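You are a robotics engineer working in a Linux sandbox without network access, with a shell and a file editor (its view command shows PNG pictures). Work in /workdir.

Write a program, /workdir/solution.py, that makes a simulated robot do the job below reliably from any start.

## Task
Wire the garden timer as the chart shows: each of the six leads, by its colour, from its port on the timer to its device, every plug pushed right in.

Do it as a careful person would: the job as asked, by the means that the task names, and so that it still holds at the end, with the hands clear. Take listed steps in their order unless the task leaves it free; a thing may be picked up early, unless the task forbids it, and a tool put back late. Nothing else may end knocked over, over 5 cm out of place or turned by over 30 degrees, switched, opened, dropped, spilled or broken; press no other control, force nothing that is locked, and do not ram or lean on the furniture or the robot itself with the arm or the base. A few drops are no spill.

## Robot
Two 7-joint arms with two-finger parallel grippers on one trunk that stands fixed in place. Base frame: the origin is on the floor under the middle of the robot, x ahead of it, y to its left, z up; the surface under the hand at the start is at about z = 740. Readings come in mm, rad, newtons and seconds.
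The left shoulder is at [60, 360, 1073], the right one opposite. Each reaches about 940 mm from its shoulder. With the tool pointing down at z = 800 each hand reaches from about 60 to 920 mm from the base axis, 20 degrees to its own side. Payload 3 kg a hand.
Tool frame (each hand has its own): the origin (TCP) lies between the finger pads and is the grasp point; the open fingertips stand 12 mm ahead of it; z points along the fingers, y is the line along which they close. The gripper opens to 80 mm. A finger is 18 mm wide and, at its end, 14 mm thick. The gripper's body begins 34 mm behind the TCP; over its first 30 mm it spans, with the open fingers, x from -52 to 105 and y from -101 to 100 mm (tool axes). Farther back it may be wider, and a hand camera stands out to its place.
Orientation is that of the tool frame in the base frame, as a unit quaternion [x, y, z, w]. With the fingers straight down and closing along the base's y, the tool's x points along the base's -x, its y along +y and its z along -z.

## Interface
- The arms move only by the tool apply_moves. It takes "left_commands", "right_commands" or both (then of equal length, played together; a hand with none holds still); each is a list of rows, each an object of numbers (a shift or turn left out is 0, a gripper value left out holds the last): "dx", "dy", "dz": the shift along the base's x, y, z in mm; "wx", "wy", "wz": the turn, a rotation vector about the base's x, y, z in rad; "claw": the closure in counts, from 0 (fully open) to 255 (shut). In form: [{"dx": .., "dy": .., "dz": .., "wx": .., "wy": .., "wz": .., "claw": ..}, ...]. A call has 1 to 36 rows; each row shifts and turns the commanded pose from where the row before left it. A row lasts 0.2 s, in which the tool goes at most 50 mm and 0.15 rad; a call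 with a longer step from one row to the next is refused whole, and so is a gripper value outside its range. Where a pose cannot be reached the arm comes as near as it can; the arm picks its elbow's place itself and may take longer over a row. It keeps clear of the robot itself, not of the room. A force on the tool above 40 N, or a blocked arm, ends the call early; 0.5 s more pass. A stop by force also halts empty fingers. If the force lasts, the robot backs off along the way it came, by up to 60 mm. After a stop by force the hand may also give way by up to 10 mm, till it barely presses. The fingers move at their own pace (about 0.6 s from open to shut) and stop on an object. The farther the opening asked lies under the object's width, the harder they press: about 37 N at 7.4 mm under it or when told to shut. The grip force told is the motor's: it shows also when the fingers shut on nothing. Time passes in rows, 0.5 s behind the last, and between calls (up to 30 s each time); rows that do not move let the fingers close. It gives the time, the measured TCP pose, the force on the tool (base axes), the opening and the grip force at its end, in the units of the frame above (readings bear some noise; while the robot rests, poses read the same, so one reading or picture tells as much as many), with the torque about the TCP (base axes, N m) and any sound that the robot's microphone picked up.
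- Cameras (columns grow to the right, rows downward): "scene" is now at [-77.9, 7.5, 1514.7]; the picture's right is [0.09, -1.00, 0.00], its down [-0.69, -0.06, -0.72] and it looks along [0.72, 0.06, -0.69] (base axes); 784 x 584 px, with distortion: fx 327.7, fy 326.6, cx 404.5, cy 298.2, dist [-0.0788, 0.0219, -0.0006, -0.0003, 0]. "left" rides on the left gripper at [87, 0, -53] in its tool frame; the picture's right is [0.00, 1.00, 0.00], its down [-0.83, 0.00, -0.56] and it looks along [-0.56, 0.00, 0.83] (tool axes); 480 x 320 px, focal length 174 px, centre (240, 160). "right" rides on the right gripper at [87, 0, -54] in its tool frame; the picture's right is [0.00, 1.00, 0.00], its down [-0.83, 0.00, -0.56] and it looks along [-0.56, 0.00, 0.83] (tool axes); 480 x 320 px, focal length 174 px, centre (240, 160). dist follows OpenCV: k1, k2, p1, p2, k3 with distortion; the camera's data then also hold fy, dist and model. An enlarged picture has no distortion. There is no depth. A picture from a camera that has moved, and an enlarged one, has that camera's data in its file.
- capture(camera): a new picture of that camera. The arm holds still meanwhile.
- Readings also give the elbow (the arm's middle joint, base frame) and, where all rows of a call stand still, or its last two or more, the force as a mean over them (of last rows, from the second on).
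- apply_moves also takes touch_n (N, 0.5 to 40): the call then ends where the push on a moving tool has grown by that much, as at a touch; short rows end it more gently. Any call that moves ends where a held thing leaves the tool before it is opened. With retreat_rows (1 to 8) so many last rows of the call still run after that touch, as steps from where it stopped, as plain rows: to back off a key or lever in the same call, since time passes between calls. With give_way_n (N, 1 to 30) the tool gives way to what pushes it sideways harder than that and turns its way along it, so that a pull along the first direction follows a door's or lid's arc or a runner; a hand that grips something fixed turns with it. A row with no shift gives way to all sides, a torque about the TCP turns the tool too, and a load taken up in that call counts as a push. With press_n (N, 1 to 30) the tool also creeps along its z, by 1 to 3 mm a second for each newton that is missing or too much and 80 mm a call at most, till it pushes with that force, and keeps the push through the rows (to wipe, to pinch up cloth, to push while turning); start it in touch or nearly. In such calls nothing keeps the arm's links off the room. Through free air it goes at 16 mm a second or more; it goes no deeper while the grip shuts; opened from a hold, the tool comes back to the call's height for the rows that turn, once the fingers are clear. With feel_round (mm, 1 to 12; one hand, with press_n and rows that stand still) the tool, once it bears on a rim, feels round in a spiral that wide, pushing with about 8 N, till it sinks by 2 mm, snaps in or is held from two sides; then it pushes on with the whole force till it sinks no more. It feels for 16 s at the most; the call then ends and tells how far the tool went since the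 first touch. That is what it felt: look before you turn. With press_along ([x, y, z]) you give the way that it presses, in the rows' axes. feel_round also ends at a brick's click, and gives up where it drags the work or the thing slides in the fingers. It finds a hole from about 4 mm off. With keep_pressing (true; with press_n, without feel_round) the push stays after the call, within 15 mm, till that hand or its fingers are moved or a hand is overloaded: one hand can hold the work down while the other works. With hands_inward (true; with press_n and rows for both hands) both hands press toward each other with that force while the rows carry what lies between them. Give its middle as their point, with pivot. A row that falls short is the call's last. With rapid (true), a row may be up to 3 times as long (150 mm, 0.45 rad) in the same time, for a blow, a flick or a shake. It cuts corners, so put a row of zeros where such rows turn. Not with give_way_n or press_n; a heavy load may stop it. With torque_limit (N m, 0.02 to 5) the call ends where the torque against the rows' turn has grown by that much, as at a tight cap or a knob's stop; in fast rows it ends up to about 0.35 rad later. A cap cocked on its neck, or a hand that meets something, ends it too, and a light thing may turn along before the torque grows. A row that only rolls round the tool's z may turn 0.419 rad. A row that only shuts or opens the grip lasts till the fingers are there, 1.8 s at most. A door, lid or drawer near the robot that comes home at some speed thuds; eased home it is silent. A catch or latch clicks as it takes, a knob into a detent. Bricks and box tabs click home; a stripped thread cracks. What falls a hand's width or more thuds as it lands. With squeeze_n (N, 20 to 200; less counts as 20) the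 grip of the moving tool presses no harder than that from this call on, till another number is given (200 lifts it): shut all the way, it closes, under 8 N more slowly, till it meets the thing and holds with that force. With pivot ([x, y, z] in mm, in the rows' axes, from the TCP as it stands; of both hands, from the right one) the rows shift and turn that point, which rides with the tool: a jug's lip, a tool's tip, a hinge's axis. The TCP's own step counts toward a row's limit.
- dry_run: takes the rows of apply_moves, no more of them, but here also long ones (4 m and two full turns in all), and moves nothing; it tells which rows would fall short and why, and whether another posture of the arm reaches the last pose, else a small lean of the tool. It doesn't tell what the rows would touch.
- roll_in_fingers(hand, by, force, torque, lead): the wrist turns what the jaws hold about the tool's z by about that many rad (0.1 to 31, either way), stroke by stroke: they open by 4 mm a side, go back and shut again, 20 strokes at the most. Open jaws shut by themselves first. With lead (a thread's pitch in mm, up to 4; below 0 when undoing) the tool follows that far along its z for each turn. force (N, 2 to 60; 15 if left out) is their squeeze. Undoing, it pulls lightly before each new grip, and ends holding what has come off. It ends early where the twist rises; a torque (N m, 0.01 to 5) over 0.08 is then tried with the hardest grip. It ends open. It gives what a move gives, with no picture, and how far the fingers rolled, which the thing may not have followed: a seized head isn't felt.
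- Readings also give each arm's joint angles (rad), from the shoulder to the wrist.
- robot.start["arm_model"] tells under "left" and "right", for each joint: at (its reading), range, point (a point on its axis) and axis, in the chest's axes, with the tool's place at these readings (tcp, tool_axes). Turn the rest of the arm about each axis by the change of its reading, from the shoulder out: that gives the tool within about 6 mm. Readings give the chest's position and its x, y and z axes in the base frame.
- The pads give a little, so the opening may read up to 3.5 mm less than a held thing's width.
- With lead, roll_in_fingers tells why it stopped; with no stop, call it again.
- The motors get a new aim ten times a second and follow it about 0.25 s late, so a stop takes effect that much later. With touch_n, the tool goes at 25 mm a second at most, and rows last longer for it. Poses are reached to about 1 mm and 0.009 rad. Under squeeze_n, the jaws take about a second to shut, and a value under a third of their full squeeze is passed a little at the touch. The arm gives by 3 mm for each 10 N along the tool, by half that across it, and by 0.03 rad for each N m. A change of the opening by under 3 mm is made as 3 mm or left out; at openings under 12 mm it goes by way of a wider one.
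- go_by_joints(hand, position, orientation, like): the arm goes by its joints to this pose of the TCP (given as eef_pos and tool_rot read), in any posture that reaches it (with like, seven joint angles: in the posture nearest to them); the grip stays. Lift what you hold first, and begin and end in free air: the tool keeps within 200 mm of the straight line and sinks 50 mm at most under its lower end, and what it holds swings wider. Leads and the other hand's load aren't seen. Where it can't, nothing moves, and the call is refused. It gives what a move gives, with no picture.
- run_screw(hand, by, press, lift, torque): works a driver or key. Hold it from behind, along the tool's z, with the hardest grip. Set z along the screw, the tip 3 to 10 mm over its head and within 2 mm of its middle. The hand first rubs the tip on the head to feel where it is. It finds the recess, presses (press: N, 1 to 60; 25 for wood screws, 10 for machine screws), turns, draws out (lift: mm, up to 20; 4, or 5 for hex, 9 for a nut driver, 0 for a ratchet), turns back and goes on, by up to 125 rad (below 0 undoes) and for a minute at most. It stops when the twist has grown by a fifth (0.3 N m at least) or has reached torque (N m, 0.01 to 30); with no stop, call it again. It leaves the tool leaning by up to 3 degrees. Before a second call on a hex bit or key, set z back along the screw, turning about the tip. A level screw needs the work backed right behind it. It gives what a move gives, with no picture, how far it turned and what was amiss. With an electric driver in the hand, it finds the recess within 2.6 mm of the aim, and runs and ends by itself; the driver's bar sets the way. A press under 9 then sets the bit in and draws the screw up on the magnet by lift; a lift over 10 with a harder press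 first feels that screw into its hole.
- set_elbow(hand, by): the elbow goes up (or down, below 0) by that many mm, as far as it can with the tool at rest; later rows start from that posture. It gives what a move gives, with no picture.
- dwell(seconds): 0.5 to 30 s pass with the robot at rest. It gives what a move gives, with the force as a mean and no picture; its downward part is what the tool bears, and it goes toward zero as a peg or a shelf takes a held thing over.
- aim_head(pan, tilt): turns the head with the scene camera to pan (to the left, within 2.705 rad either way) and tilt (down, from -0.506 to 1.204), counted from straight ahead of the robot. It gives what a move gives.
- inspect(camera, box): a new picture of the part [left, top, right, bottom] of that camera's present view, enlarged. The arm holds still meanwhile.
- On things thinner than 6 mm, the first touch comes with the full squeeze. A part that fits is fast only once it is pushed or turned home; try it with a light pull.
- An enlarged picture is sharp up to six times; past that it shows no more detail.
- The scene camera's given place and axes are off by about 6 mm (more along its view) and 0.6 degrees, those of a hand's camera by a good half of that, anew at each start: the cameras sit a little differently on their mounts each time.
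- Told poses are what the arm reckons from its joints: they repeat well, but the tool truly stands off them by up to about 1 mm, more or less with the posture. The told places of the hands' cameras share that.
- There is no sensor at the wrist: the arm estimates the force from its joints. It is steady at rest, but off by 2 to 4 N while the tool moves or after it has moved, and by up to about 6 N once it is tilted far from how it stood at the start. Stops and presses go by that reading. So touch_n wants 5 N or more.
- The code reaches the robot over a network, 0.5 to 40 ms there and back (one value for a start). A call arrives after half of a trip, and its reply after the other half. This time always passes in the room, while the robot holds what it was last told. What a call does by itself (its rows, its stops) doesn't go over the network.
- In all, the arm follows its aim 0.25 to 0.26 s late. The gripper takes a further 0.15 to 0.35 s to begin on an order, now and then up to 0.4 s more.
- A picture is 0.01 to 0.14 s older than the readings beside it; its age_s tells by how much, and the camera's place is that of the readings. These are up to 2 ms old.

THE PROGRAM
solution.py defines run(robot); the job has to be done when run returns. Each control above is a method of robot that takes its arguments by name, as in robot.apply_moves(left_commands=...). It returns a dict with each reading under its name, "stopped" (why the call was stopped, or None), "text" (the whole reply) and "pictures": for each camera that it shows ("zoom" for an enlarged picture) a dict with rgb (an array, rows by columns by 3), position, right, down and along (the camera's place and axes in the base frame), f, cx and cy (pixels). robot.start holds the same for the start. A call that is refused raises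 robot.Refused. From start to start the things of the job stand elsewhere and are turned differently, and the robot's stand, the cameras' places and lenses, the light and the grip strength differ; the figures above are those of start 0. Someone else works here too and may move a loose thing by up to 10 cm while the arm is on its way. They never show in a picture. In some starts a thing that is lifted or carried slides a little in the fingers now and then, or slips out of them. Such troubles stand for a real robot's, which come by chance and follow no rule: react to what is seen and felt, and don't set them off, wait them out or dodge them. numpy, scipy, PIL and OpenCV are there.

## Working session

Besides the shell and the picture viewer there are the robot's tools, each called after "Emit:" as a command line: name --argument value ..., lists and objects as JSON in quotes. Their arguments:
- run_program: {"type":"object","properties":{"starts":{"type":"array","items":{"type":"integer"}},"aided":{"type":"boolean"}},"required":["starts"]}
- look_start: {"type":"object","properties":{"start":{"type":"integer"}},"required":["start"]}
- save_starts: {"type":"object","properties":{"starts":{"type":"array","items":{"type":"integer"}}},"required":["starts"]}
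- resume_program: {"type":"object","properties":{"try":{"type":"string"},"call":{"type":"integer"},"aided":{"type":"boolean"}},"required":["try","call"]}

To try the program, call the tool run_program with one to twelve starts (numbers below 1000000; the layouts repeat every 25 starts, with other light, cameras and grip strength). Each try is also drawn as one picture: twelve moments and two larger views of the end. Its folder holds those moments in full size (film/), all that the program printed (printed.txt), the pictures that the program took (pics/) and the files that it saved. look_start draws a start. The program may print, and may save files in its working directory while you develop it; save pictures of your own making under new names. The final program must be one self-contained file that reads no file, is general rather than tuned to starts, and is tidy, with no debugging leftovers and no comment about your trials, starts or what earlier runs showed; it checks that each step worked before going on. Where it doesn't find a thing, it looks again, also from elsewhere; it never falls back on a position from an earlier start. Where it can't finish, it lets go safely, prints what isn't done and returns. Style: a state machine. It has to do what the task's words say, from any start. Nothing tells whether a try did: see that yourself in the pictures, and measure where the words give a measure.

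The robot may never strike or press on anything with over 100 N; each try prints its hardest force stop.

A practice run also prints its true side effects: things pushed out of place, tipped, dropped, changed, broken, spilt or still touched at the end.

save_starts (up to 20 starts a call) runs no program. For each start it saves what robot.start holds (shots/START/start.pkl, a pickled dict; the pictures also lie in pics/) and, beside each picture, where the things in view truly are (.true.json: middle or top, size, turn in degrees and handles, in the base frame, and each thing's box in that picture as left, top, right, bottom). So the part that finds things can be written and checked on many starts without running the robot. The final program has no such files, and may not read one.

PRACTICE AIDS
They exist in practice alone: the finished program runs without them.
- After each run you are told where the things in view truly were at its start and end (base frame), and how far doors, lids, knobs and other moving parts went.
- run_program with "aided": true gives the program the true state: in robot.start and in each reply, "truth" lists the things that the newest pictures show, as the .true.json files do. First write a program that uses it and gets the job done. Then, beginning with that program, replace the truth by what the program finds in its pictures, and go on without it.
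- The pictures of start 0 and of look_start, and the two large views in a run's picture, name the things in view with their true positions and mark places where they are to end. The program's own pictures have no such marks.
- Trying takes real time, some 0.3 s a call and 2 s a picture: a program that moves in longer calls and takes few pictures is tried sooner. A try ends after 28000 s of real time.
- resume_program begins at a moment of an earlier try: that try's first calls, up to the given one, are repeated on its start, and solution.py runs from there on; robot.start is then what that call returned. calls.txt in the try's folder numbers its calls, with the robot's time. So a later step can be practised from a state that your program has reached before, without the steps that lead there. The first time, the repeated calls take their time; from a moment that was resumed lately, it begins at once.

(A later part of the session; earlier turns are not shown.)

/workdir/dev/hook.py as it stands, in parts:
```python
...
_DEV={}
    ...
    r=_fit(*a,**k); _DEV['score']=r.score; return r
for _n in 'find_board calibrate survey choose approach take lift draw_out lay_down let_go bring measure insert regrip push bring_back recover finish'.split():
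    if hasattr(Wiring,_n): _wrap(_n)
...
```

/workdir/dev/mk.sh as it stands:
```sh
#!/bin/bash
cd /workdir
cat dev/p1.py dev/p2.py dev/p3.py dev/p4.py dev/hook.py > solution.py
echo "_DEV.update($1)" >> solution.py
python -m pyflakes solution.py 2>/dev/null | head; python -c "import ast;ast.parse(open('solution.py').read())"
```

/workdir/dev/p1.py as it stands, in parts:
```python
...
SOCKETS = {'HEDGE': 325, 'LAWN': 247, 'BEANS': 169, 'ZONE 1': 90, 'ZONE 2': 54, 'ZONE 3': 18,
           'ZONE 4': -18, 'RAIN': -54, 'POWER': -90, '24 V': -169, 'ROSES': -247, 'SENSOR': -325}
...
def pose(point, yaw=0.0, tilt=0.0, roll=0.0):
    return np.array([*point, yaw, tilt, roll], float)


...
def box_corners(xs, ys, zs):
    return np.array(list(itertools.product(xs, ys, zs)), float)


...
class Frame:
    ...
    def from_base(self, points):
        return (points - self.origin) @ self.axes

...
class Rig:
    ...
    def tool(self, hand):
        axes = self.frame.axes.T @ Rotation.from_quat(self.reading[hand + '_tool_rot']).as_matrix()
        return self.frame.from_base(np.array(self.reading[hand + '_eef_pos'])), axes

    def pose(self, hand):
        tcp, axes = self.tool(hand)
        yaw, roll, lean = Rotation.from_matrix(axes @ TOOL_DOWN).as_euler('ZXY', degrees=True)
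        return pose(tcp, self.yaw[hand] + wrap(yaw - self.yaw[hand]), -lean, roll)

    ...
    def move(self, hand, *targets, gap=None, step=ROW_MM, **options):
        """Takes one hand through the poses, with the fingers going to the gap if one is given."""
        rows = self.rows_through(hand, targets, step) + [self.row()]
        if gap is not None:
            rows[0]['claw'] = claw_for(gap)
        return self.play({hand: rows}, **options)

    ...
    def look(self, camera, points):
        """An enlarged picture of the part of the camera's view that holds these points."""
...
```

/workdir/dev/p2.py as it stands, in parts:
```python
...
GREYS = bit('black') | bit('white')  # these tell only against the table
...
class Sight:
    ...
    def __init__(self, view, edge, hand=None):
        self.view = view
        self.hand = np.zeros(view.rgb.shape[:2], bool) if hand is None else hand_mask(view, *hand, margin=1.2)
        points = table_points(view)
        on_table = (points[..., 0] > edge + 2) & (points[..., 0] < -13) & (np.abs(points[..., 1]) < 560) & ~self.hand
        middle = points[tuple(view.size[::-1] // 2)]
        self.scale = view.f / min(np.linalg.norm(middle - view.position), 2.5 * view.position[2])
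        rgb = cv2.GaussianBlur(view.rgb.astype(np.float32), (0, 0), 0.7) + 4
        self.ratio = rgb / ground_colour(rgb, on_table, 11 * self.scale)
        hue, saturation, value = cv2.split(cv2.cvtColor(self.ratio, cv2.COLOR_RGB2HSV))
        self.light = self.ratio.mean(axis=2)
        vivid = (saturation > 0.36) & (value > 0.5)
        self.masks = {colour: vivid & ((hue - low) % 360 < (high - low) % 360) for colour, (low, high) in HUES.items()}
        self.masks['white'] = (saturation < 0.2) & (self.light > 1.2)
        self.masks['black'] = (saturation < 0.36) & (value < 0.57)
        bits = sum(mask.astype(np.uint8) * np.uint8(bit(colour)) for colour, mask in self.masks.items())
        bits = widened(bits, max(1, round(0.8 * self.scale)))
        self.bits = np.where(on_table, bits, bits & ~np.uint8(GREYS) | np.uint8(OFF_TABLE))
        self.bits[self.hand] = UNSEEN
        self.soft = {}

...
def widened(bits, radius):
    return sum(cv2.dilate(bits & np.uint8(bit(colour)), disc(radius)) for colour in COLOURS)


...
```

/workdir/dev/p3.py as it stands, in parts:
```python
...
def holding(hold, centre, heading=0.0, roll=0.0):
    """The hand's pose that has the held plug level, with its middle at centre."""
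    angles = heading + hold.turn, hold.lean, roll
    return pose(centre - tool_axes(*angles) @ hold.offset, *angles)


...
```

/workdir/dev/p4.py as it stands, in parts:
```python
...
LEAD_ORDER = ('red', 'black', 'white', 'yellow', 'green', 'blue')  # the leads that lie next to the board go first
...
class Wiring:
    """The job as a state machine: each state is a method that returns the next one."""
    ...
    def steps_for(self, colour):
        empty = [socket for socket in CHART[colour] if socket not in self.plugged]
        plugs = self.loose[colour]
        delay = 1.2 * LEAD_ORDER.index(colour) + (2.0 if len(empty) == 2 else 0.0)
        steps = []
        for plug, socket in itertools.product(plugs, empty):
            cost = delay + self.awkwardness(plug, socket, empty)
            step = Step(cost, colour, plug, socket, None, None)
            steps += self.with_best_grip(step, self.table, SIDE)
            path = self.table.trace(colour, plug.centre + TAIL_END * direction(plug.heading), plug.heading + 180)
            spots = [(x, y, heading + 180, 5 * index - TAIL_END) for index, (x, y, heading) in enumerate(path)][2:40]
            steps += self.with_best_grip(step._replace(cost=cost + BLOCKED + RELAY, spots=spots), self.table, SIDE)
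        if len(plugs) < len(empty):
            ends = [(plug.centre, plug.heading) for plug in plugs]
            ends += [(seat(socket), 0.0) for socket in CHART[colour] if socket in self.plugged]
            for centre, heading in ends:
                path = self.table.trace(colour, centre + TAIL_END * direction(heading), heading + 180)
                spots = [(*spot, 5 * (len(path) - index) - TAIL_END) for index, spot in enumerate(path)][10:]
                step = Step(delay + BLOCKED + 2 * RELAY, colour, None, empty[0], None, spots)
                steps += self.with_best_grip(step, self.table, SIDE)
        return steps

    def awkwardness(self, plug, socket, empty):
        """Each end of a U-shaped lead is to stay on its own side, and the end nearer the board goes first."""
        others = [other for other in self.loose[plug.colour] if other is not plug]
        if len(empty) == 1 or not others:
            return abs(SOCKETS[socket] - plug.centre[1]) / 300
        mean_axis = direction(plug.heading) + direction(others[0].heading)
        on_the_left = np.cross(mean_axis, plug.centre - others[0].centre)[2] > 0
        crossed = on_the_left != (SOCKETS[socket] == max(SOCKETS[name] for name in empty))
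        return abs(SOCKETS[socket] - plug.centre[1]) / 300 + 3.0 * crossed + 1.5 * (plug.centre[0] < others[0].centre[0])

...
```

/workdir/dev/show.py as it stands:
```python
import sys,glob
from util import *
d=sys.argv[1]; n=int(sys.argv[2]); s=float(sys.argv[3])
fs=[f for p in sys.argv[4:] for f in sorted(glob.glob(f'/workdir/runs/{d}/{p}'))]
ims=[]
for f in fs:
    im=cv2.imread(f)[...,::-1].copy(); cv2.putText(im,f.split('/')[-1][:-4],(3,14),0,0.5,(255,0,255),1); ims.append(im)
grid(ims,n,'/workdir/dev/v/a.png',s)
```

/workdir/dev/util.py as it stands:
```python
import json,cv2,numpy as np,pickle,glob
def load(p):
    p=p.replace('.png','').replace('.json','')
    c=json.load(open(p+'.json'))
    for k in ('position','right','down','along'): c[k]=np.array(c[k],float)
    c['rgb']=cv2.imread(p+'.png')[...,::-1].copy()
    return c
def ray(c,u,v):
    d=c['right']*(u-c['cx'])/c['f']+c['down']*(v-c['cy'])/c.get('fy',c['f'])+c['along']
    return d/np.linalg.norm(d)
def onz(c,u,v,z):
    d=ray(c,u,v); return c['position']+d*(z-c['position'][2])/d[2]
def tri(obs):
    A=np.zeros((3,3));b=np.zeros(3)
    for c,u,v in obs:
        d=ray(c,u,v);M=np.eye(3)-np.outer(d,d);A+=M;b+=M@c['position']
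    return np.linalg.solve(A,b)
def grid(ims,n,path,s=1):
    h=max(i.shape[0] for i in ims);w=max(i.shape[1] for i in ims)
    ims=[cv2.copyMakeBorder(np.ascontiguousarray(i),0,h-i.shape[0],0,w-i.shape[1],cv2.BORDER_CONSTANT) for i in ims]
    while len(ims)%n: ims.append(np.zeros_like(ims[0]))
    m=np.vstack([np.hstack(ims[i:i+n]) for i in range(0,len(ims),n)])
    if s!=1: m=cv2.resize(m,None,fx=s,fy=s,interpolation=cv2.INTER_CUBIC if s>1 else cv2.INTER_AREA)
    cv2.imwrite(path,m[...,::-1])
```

View /workdir/dev/v/a.png

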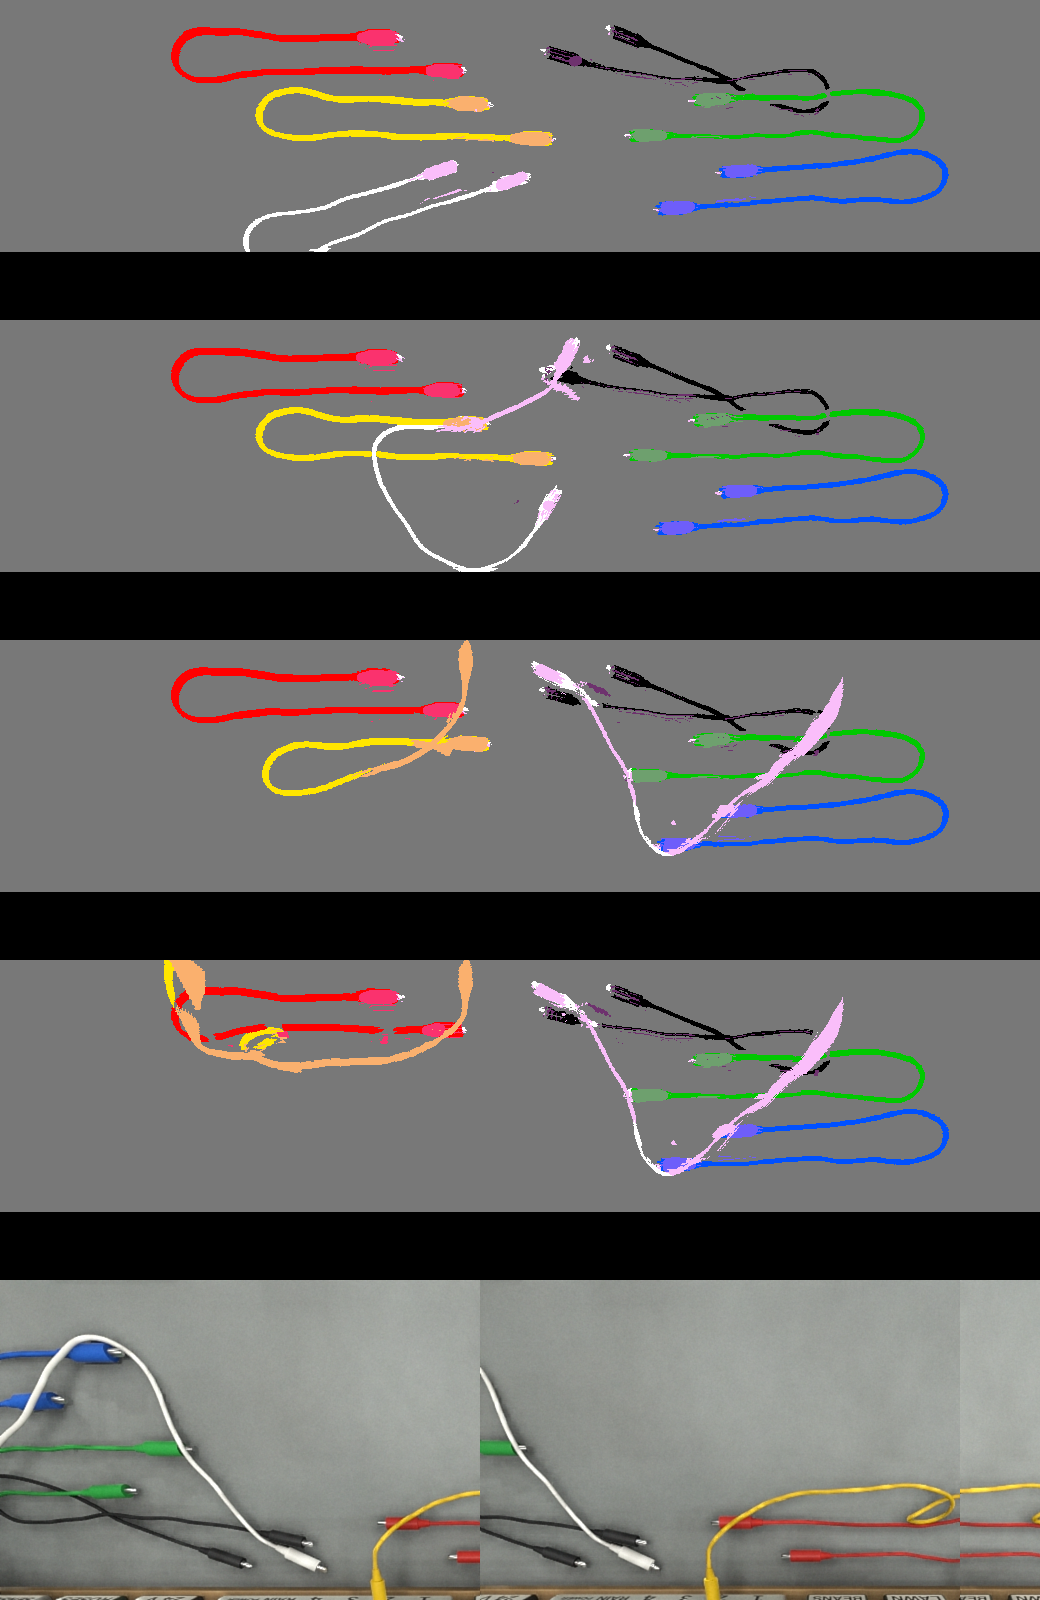

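```bash
cd /workdir/dev && python - <<'E'
s=open('p2.py').read()
s=s.replace('''        bits = widened(bits, max(1, round(0.8 * self.scale)))
''','''        bits = widened(bits, max(1, round(0.6 * self.scale))) | widened(bits & np.uint8(GREYS), round(1 + 0.8 * self.scale))
''')
open('p2.py','w').write(s)
s=open('p4.py').read()
s=s.replace("delay = 1.2 * LEAD_ORDER.index(colour) + (2.0 if len(empty) == 2 else 0.0)","delay = 3.5 * LEAD_ORDER.index(colour) + (2.0 if len(empty) == 2 else 0.0)")
s=s.replace("1.5 * (plug.centre[0] < others[0].centre[0])","4.0 * (plug.centre[0] < others[0].centre[0])")
open('p4.py','w').write(s)
s=open('hook.py').read()
s=s.replace("for _n in 'find_board","""def _shot(self,tag):
    rig,hand=self.rig,self.hand; here=rig.pose(hand); tcp,ax=rig.tool(hand)
    centre=tcp+ax@self.hold.offset
    v=rig.look(hand,tcp+(np.array([0,0,9.])+box_corners((-22,32),(-14,14),(-8,8)))@ax.T)
    tr=rig.robot.truth; tr=(tr['things'] if isinstance(tr,dict) else tr) or []
    c=[t for t in tr if t['name']==self.step.colour+' plug']
    c=min(c,key=lambda t:np.linalg.norm(rig.frame.from_base(np.array(t['centre']))-tcp)) if c else None
    _DEV.setdefault('shots',[]).append(dict(tag=tag,round=self.rounds,pushes=self.pushes,colour=self.step.colour,hand=hand,pose=here,hold=tuple(self.hold),picture=v.picture,truth=c,frame=(rig.frame.origin,rig.frame.yaw),fix=rig.fix[hand],socket=self.step.socket))
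    pickle.dump(_DEV['shots'],open('shots.pkl','wb'))
def _measure(self):
    y=SOCKETS[self.step.socket]
    _shot(self,'A')
    self.rig.move(self.hand,holding(self.hold,[-135,y+12,60]),step=15); _shot(self,'B')
    self.rig.move(self.hand,holding(self.hold,[-60,y,78]),step=15); _shot(self,'C')
    return self.insert
Wiring.measure=_measure
_lg=Wiring.let_go
def _let(self):
    if self.hold is not None and self.step.socket in self.plugged: _shot(self,'in')
    return _lg(self)
Wiring.let_go=_let
for _n in 'find_board""")
open('hook.py','w').write(s)
E
./mk.sh "stop=22"
```

```text
(no output)
```

Emit:
run_program --starts '[0,1,3]' --aided true

```text
start 0: the program ran to its end; ended at 768 s after 694 calls; force stops 0; side effects: none; picture: runs/012_start0/film.png
truly, at the start (base frame, mm): green lead middle [658.0, -194.0, 742.0]; green plug middle [641.0, -27.0, 746.0], turned 174.0 degrees; green plug middle [677.0, -91.0, 746.0], turned -162.0 degrees; yellow lead middle [657.0, 251.0, 742.0]; yellow plug middle [638.0, 84.0, 746.0], turned 172.0 degrees; yellow plug middle [673.0, 148.0, 746.0], turned 175.0 degrees; red lead middle [720.0, 340.0, 742.0]; red plug middle [706.0, 173.0, 746.0], turned 177.0 degrees; red plug middle [739.0, 238.0, 746.0], turned 5.0 degrees; blue lead middle [593.0, -222.0, 742.0]; blue plug middle [569.0, -56.0, 746.0], turned 47.0 degrees; blue plug middle [606.0, -119.0, 746.0], turned 129.0 degrees; white lead middle [558.0, 270.0, 742.0]; white plug middle [596.0, 107.0, 746.0], turned -167.0 degrees; white plug middle [607.0, 179.0, 746.0], turned -165.0 degrees; black lead middle [697.0, -103.0, 746.0]
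truly, at the end (base frame, mm): green lead middle [654.0, -195.0, 743.0]; green plug middle [641.0, -27.0, 746.0], turned 178.0 degrees; green plug middle [657.0, -94.0, 746.0], turned -175.0 degrees; yellow lead middle [648.0, 301.0, 762.0]; yellow plug middle [762.0, 154.0, 787.0], turned -98.0 degrees; yellow plug middle [762.0, 425.0, 787.0], turned 101.0 degrees; red lead middle [670.0, -23.0, 762.0]; red plug middle [762.0, 117.0, 787.0], turned 101.0 degrees; red plug middle [762.0, -147.0, 787.0], turned 161.0 degrees; blue lead middle [546.0, -243.0, 743.0]; blue plug middle [569.0, -56.0, 746.0], turned 12.0 degrees; blue plug middle [616.0, -209.0, 746.0], turned -179.0 degrees; white lead middle [647.0, -79.0, 766.0]; white plug middle [762.0, -225.0, 787.0], turned -91.0 degrees; white plug middle [761.0, 46.0, 786.0], turned 152.0 degrees; black lead middle [681.0, -127.0, 754.0]
No plug is seen in ROSES.
lift: the fingers stand 0.0 mm apart on the black lead
approach: the fingers have no room at the black lead
approach: the fingers have no room at the black lead
approach: the fingers have no room at the black lead
approach: the fingers have no room at the black lead
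approach: the fingers have no room at the black lead
approach: the fingers have no room at the black lead
approach: the fingers have no room at the black lead
Not done: green to LAWN, blue to BEANS, green to ZONE 1, blue to ZONE 4, black to POWER
rounds 22 troubles 8 t 766.5

start 1: the program ran to its end; ended at 926 s after 806 calls; force stops 0; side effects: none; picture: runs/012_start1/film.png
truly, at the start (base frame, mm): green lead middle [622.0, -255.0, 745.0]; green plug middle [606.0, -91.0, 746.0], turned 21.0 degrees; green plug middle [646.0, -153.0, 746.0], turned -175.0 degrees; yellow lead middle [623.0, 128.0, 745.0]; yellow plug middle [570.0, -33.0, 746.0], turned 166.0 degrees; yellow plug middle [616.0, 27.0, 746.0], turned 170.0 degrees; red lead middle [659.0, 115.0, 744.0]; red plug middle [720.0, -40.0, 746.0], turned -156.0 degrees; red plug middle [721.0, 29.0, 746.0], turned -159.0 degrees; blue lead middle [588.0, -344.0, 744.0]; blue plug middle [582.0, -178.0, 746.0], turned -9.0 degrees; blue plug middle [618.0, -241.0, 746.0], turned -3.0 degrees; white lead middle [660.0, 109.0, 744.0]; white plug middle [643.0, -58.0, 746.0], turned 6.0 degrees; white plug middle [676.0, 8.0, 746.0], turned -6.0 degrees; black lead middle [637.0, -341.0, 742.0]
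truly, at the end (base frame, mm): green lead middle [689.0, -11.0, 764.0]; green plug middle [762.0, 146.0, 787.0], turned -86.0 degrees; green plug middle [762.0, -10.0, 787.0], turned 89.0 degrees; yellow lead middle [702.0, 77.0, 767.0]; yellow plug middle [761.0, -45.0, 786.0], turned -96.0 degrees; yellow plug middle [708.0, 227.0, 752.0], turned -57.0 degrees; red lead middle [709.0, -162.0, 769.0]; red plug middle [762.0, -82.0, 787.0], turned -94.0 degrees; red plug middle [761.0, -346.0, 787.0], turned -96.0 degrees; blue lead middle [680.0, -84.0, 764.0]; blue plug middle [762.0, 68.0, 787.0], turned -88.0 degrees; blue plug middle [762.0, -118.0, 787.0], turned 78.0 degrees; white lead middle [698.0, -220.0, 771.0]; white plug middle [761.0, -424.0, 787.0], turned -92.0 degrees; white plug middle [708.0, -68.0, 753.0], turned 86.0 degrees; black lead middle [664.0, -167.0, 761.0]
lift: the fingers stand 0.0 mm apart on the black lead
approach: the fingers have no room at the white lead
approach: the fingers have no room at the white lead
approach: the yellow plug isn't seen where it was
approach: the yellow plug isn't seen where it was
Not done: yellow to HEDGE, white to RAIN
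rounds 22 troubles 5 t 924.5

start 3: the program ran to its end; ended at 899 s after 796 calls; force stops 0; side effects: none; picture: runs/012_start3/film.png
truly, at the start (base frame, mm): green lead middle [709.0, -293.0, 742.0]; green plug middle [680.0, -128.0, 746.0], turned 175.0 degrees; green plug middle [719.0, -189.0, 746.0], turned -178.0 degrees; yellow lead middle [539.0, 286.0, 740.0]; yellow plug middle [593.0, 127.0, 746.0], turned -155.0 degrees; yellow plug middle [596.0, 200.0, 746.0], turned -155.0 degrees; red lead middle [667.0, 252.0, 744.0]; red plug middle [708.0, 97.0, 746.0], turned -171.0 degrees; red plug middle [728.0, 167.0, 746.0], turned 13.0 degrees; blue lead middle [556.0, -245.0, 742.0]; blue plug middle [608.0, -86.0, 746.0], turned -23.0 degrees; blue plug middle [613.0, -159.0, 746.0], turned -21.0 degrees; white lead middle [684.0, 270.0, 742.0]; white plug middle [651.0, 106.0, 746.0], turned 171.0 degrees; white plug middle [691.0, 167.0, 746.0], turned 145.0 degrees; black lead middle [682.0, -145.0, 743.0]
truly, at the end (base frame, mm): green lead middle [685.0, 186.0, 761.0]; green plug middle [762.0, 247.0, 787.0], turned -89.0 degrees; green plug middle [762.0, 90.0, 787.0], turned -80.0 degrees; yellow lead middle [656.0, 210.0, 763.0]; yellow plug middle [762.0, 54.0, 787.0], turned -91.0 degrees; yellow plug middle [762.0, 325.0, 787.0], turned 99.0 degrees; red lead middle [656.0, -114.0, 774.0]; red plug middle [762.0, 18.0, 787.0], turned 94.0 degrees; red plug middle [762.0, -247.0, 787.0], turned -101.0 degrees; blue lead middle [601.0, 73.0, 760.0]; blue plug middle [610.0, -129.0, 746.0], turned -146.0 degrees; blue plug middle [762.0, 169.0, 787.0], turned -90.0 degrees; white lead middle [647.0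, -185.0, 763.0]; white plug middle [762.0, -325.0, 787.0], turned -92.0 degrees; white plug middle [762.0, -54.0, 787.0], turned 93.0 degrees; black lead middle [656.0, -186.0, 758.0]
Not done: blue to ZONE 4
rounds 22 troubles 0 t 897.7
```

```bash
cd /workdir/dev; cat > brief.sh <<'E'
#!/bin/bash
# compact log: one line per round
python3 - "$@" <<'P'
import sys,re
for d in sys.argv[1:]:
    print('==',d); line=''
    for l in open(f'/workdir/runs/{d}/log.txt'):
        m=re.match(r'#(\d+) t(\d+) \d+s (\w+) (.*)',l)
        if not m: continue
        c,t,n,x=m.groups(); err=x.split('!!!')[1] if '!!!' in x else ''
        if n=='survey':
            print(line); line=f'#{c} '+' '.join(x.split()[:3])
            odd=[s for s in x.split('|')[0].split()[3:] if ':' in s and '/' in s and (float(s.split(':')[1].split('/')[0])<.6 or float(s.split('/')[1])>0.3)]
            line+=' '+' '.join(odd)
        elif n=='choose':
            q=re.sub(r' plug .*','',x.split('!!!')[0]); q=re.sub(r'(\.\d)(?=[,\]])','',q).replace('cost ','').replace(', ',','); line+=' '+q.strip()
        elif n=='approach' and not err: line+=' ~'+x.split('cost ')[1].split()[0].split('/')[1]+x.split('cost ')[1].split()[1][0]
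        elif n=='push': line+=' P'+(re.search(r':(\S+)',x).group(1) if re.search(r':(\S+)',x) else '')
        elif n in('lay_down','draw_out','regrip'): line+=' '+n
        if err: line+=f' !{n}:{err.strip()[:60]}'
    print(line)
P
E
chmod +x brief.sh; ./brief.sh 012_start0 012_start1 012_start3
```

```text
== 012_start0

#33 R1 in 0  red->ZONE 3 left 8.2/5.8 RELAY [-41,141,18,-89,-0,18] ~4.8R lay_down
#58 R2 in 0  red->ZONE 3 left 6.4/4.4 RELAY [-33,38,19,-40,16,15] ~4.4R lay_down
#83 R3 in 0  red->ZONE 3 left 2.8/0.8 direct [-60,18,13,-3,15,0] ~1.0d P1.00/-0.2
#121 R4 in 1  red->ROSES right 8.4/7.5 direct [-90,4,13,-4,12,0] ~7.1d P0.36/-3.0
#161 R5 in 1 red-247:-0.00/-3.0 red->ROSES right 4.7/4.7 RELAY [-29,-251,20,-44,15,18] ~4.9R lay_down
#189 R6 in 1  red->ROSES right 1.4/0.8 direct [-108,-73,14,-9,16,0] ~5.3d P0.98/0.2
#230 R7 in 2  black->24 V right 10.4/4.7 RELAY [-41,-108,19,66,8,-18] ~4.7R !lift:the fingers stand 0.0 mm apart on the black lead
#255 R8 in 2  black->24 V right 10.4/4.5 RELAY [-61,-45,18,73,8,-15] ~4.5R lay_down
#282 R9 in 2  black->24 V right 6.5/0.8 direct [-70,-113,13,-1,10,0] ~0.8d P0.23/4.8
#324 R10 in 3  white->RAIN left 11.2/1.8 direct [-171,82,14,-72,16,0] ~0.7d P0.84/-2.0
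#368 R11 in 4  white->SENSOR right 8.8/0.8 direct [-176,-40,14,46,16,0] ~0.8d P0.00/-3.0
#412 R12 in 5  yellow->HEDGE left 14.7/1.3 direct [-104,55,16,-91,17,7] ~1.3d P0.99/0.2
#454 R13 in 6  yellow->ZONE 2 left 11.3/0.7 direct [-142,79,14,-69,16,0] ~0.7d P0.98/-1.5
#497 R14 in 7  black->POWER right 18.6/4.1 CABLE [-86,-163,51,30,8,0] !approach:the fingers have no room at the black lead
#519 R15 in 7  black->POWER right 25.2/12.8 CABLE [-108,-257,33,77,8,0] !approach:the fingers have no room at the black lead
#541 R16 in 7  black->POWER right 22.5/4.0 CABLE [-88,-164,48,36,8,0] !approach:the fingers have no room at the black lead
#563 R17 in 7  black->POWER right 26.6/4.1 CABLE [-74,-160,56,0,8,0] !approach:the fingers have no room at the black lead
#585 R18 in 7  black->POWER right 26.5/4.0 CABLE [-91,-167,43,36,8,0] !approach:the fingers have no room at the black lead
#607 R19 in 7  black->POWER right 26.7/12.2 CABLE [-111,-279,53,84,8,0] !approach:the fingers have no room at the black lead
#629 R20 in 7  black->POWER right 27.1/8.6 CABLE [-106,-250,27,72,8,0] !approach:the fingers have no room at the black lead
#651 R21 in 7  blue->ZONE 4 right 30.5/1.9 CABLE [-168,-261,13,93,8,0] ~2.3C draw_out lay_down
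#680 R22 in 7 
== 012_start1

#33 R1 in 0  red->ZONE 3 left 6.8/4.4 RELAY [-60,133,19,-68,16,15] ~4.4R lay_down
#58 R2 in 0  red->ZONE 3 right 4.3/2.1 direct [-59,60,17,-63,0,15] ~4.4R lay_down
#83 R3 in 0  red->ZONE 3 right 3.0/1.0 direct [-52,10,14,-14,16,0] ~0.8d P0.99/-1.8
#122 R4 in 1  red->ROSES right 1.6/0.8 direct [-99,4,14,-29,15,0] ~0.8d P0.97/0.2
#162 R5 in 2  black->POWER right 14.8/9.2 RELAY [-76,-89,18,64,18,-12] ~6.6R !lift:the fingers stand 0.0 mm apart on the black lead
#187 R6 in 2  yellow->ZONE 2 right 17.4/0.7 direct [-249,-5,14,192,17,0] ~0.7d P0.97/-0.5
#227 R7 in 3  green->ZONE 1 right 18.0/1.5 direct [-134,-61,14,90,16,0] ~4.4d P0.97/-1.0
#267 R8 in 4  black->POWER right 17.8/3.8 CABLE [-131,-193,13,59,8,0] ~3.6C draw_out
#294 R9 in 4  black->24 V right 16.4/2.3 CABLE [-111,-252,13,71,8,0] ~2.5C draw_out lay_down
#322 R10 in 4  black->POWER right 10.5/4.7 direct [-110,-162,13,59,9,0] ~4.3d P0.69/-1.0
#363 R11 in 5  black->24 V right 5.4/1.5 direct [-123,-291,14,-8,16,0] ~0.7d P0.11/1.5
#405 R12 in 6  blue->ZONE 4 right 21.0/1.1 direct [-158,-147,14,84,15,0] ~3.9d P0.98/-0.2
#448 R13 in 7  white->RAIN left 15.8/6.8 RELAY [-167,-52,14,-120,17,0] !approach:the fingers have no room at the white lead
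#470 R14 in 7  white->RAIN left 19.5/6.5 RELAY [-167,-52,14,-120,17,0] !approach:the fingers have no room at the white lead
#492 R15 in 7  blue->BEANS right 20.3/2.0 direct [-217,-74,14,58,16,0] ~3.0d P0.99/-0.2
#535 R16 in 8  green->LAWN right 18.1/3.2 RELAY [-221,-18,14,105,15,0] ~3.2R lay_down
#564 R17 in 8  green->LAWN left 16.9/2.2 direct [-158,50,14,37,16,0] ~0.8d P0.99/0.5
#607 R18 in 9  white->SENSOR right 15.2/0.8 direct [-172,73,17,135,11,0] ~0.8d P0.76/8.8 P0.84/-3.0
#667 R19 in 10  yellow->HEDGE left 15.4/3.9 direct [-155,19,13,-179,5,0] ~3.4d P0.39/-3.0 P0.29/6.2 P0.00/4.5 lay_down
#745 R20 in 10  yellow->HEDGE left 13.3/2.8 direct [-68,327,16,18,13,-7] !approach:the yellow plug isn't seen where it was
#768 R21 in 10  yellow->HEDGE left 17.3/2.8 direct [-68,327,16,18,13,-7] !approach:the yellow plug isn't seen where it was
#791 R22 in 10 
== 012_start3

#33 R1 in 0  red->ZONE 3 left 4.9/2.4 direct [-52,169,17,-78,-0,15] ~4.5R lay_down
#58 R2 in 0  red->ZONE 3 left 4.5/2.2 direct [-69,97,16,-68,0,12] ~2.5d P1.00/-2.0
#97 R3 in 1  red->ROSES right 8.7/7.7 direct [-124,53,14,-66,-0,-7] ~6.3d P1.00/-0.8
#139 R4 in 2  black->24 V right 10.2/4.2 RELAY [-98,-44,17,110,9,-12] ~4.2R lay_down
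#166 R5 in 2  black->24 V right 6.6/0.8 direct [-97,-71,14,54,17,0] ~0.8d P0.05/1.5
#206 R6 in 3  black->POWER right 6.1/2.4 direct [-141,-37,14,98,18,0] ~1.4d P0.23/-1.8
#247 R7 in 4  white->RAIN left 11.8/2.1 direct [-88,170,18,-96,9,15] ~1.7d P0.88/1.5
#290 R8 in 5  white->SENSOR right 9.2/0.8 direct [-140,88,14,-44,15,0] ~0.8d P0.70/2.5
#333 R9 in 6  yellow->ZONE 2 left 13.4/0.7 direct [-186,131,14,-65,15,0] ~0.7d P0.99/-0.2
#375 R10 in 7  yellow->HEDGE left 11.6/0.7 direct [-174,196,14,33,15,0] ~0.7d P0.98/-0.8
#416 R11 in 8  green->ZONE 1 right 31.4/5.9 CABLE [-42,-389,13,70,8,0] ~5.8C draw_out
#444 R12 in 8  green->ZONE 1 right 30.3/4.7 CABLE [-99,-383,13,76,8,0] ~4.8C draw_out
#472 R13 in 8 whi-325:0.45/0.0 green->ZONE 1 right 21.8/4.6 RELAY [-74,-269,17,68,9,-12] ~7.7R lay_down
#501 R14 in 8 whi-325:0.47/-3.0 green->LAWN right 30.6/4.7 CABLE [-132,-343,13,80,8,0] ~4.8C draw_out
#529 R15 in 8 whi-325:0.49/-3.0 green->ZONE 1 right 25.0/3.5 direct [-130,-352,14,41,16,0] ~1.8d P0.98/-0.5
#574 R16 in 9 whi-325:0.48/-3.0 green->LAWN right 28.6/4.4 CABLE [-160,-273,21,-26,8,0] ~6.7C draw_out
#603 R17 in 9 whi-325:0.52/-3.0 green->LAWN left 30.6/5.6 CABLE [-189,-53,13,-78,8,0] ~5.8C draw_out
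#632 R18 in 9 whi-325:0.44/-3.0 green->LAWN left 17.0/1.8 direct [-214,-93,14,-47,16,0] ~7.3d P0.98/-0.8
#677 R19 in 10 whi-325:0.46/-3.0 blue->BEANS right 34.2/5.3 CABLE [-212,-256,13,80,8,0] ~5.4C draw_out
#706 R20 in 10 whi-325:0.45/-3.0 blue->ZONE 4 left 31.0/6.8 direct [-194,-208,14,-93,17,0] ~7.9R lay_down
#737 R21 in 10 whi-325:0.56/-2.0 blue->BEANS left 22.7/2.7 direct [-157,-8,14,20,16,0] ~1.9d P0.99/-0.2
#781 R22 in 11 whi-325:0.48/-2.0
```

```bash
cd /workdir/dev; python show.py 012_start0 3 0.62 'top0[2-9].jpg' 'top1[0-4].jpg' 'top22.jpg' 'map14.png'; cp v/a.png v/b.png; python show.py 012_start1 3 0.62 'top*.jpg'
```

```text
(no output)
```

View /workdir/dev/v/b.png

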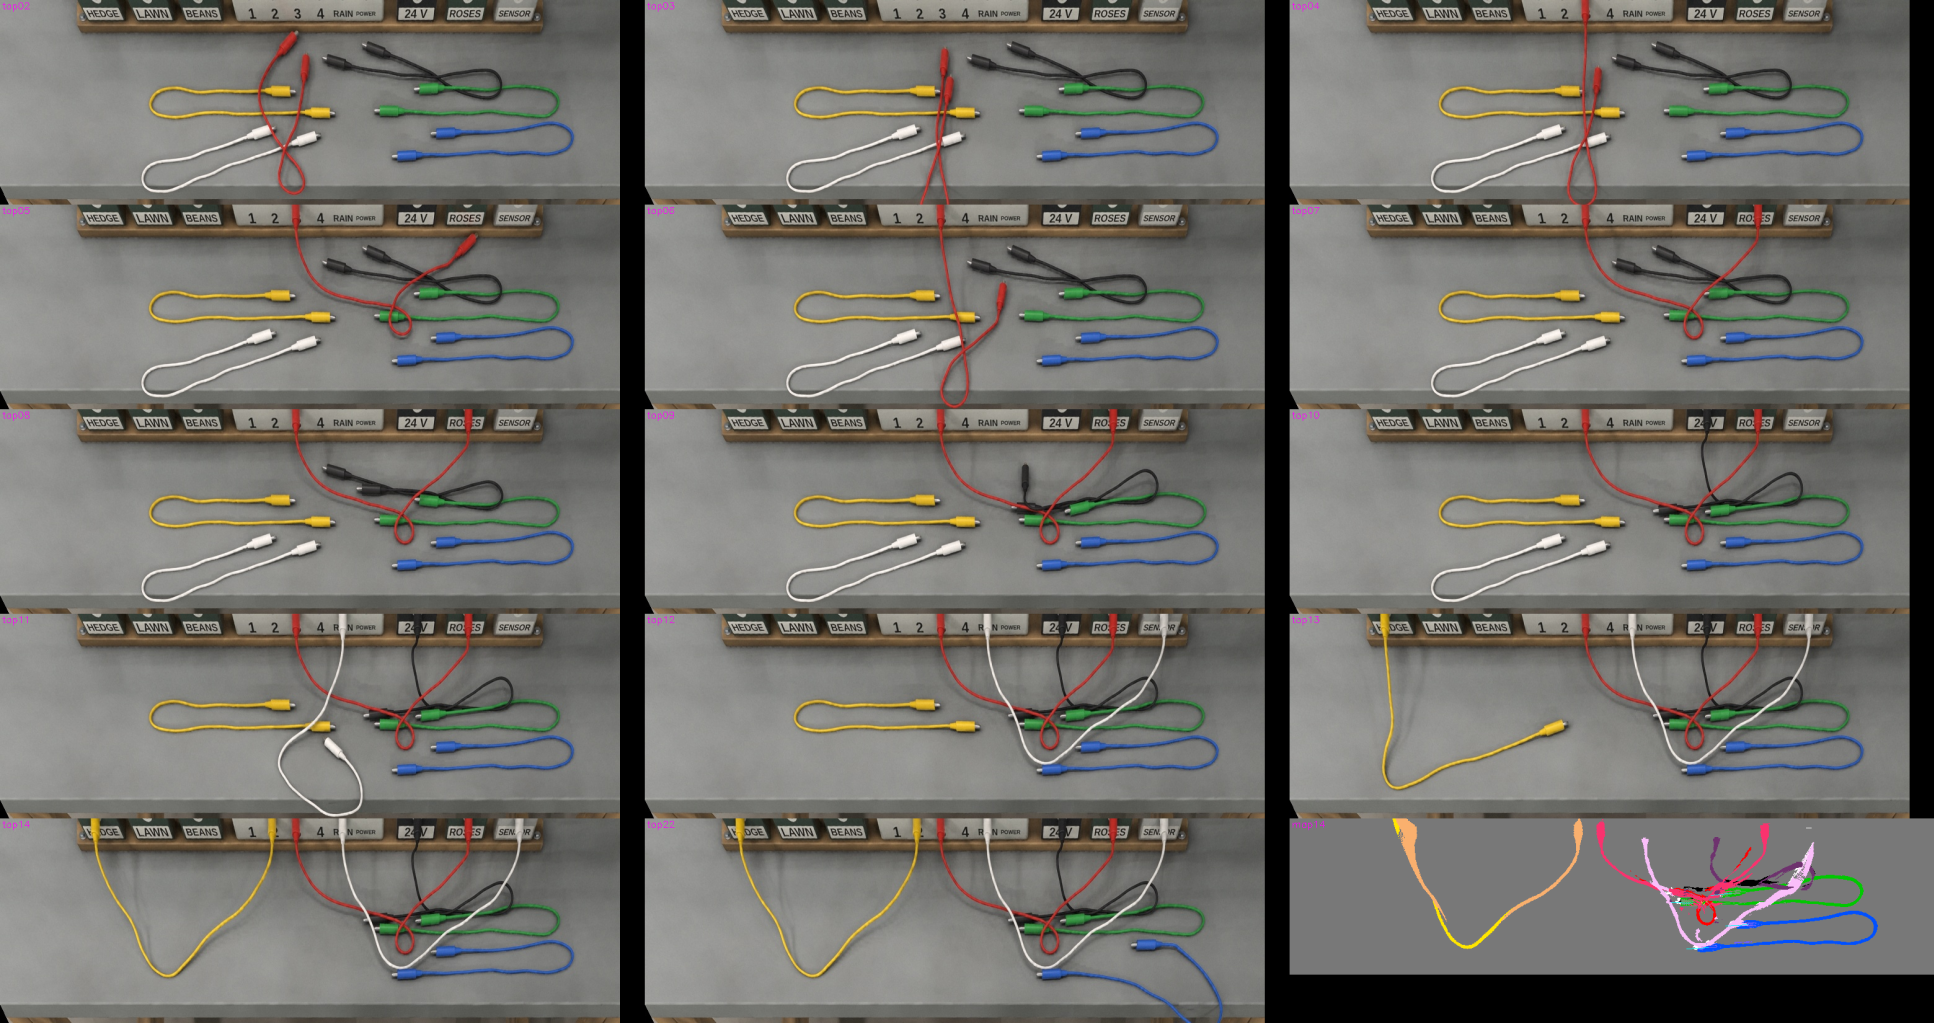

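View /workdir/dev/v/a.png

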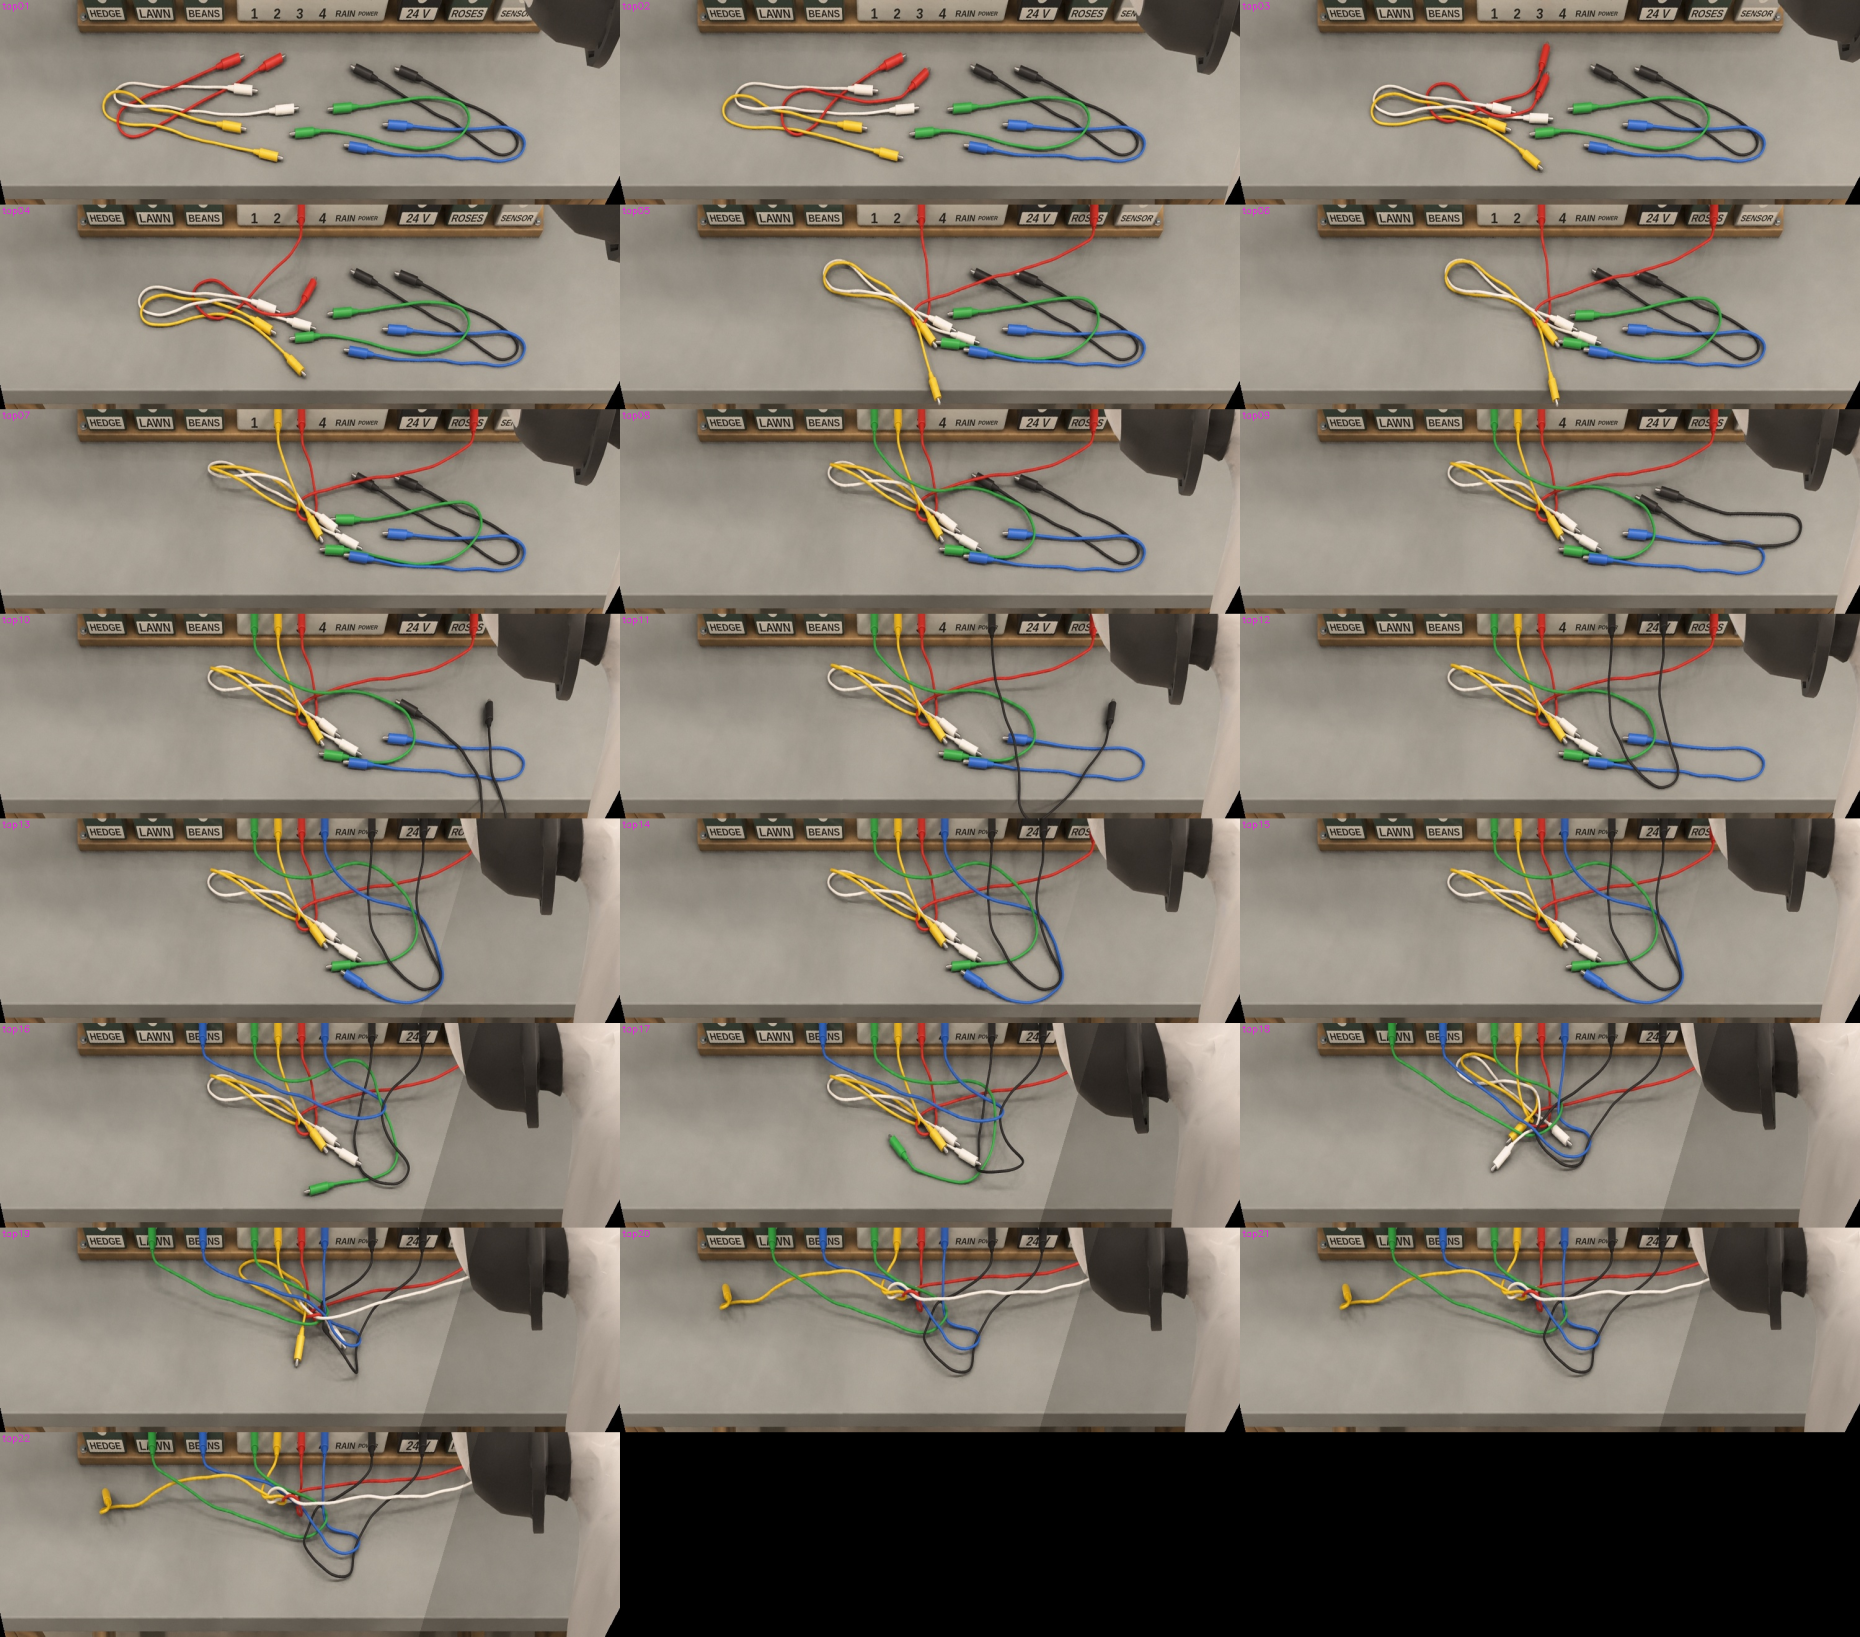

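```bash
cd /workdir/dev; python show.py 012_start3 3 0.62 'top*.jpg'; cat > t6.py <<'E'
from off import *
ims=[]
for run in ('012_start0','012_start1','012_start3'):
    S=pickle.load(open(f'../runs/{run}/shots.pkl','rb'))
    for s in S:
        if s['colour'] in('black','white') and run!='012_start3' or (run=='012_start1' and s['round']==19):
            im=s['picture']['rgb'].copy(); cv2.putText(im,f"{run[-1]} {s['round']} {s['pushes']} {s['tag']}",(3,25),0,0.9,(255,0,255),2); ims.append(im[:,90:390])
print([s['truth'] for s in S if s['truth']][0])
grid(ims,8,'v/b.png',0.7)
E
python t6.py
```

```text
{'name': 'red plug', 'centre': [676.0, 20.0, 806.0], 'size': [12.0, 12.0, 50.0], 'yaw': 92.0, 'tilt': 91, 'foot_top_z': [798.0, 813.0]}
```

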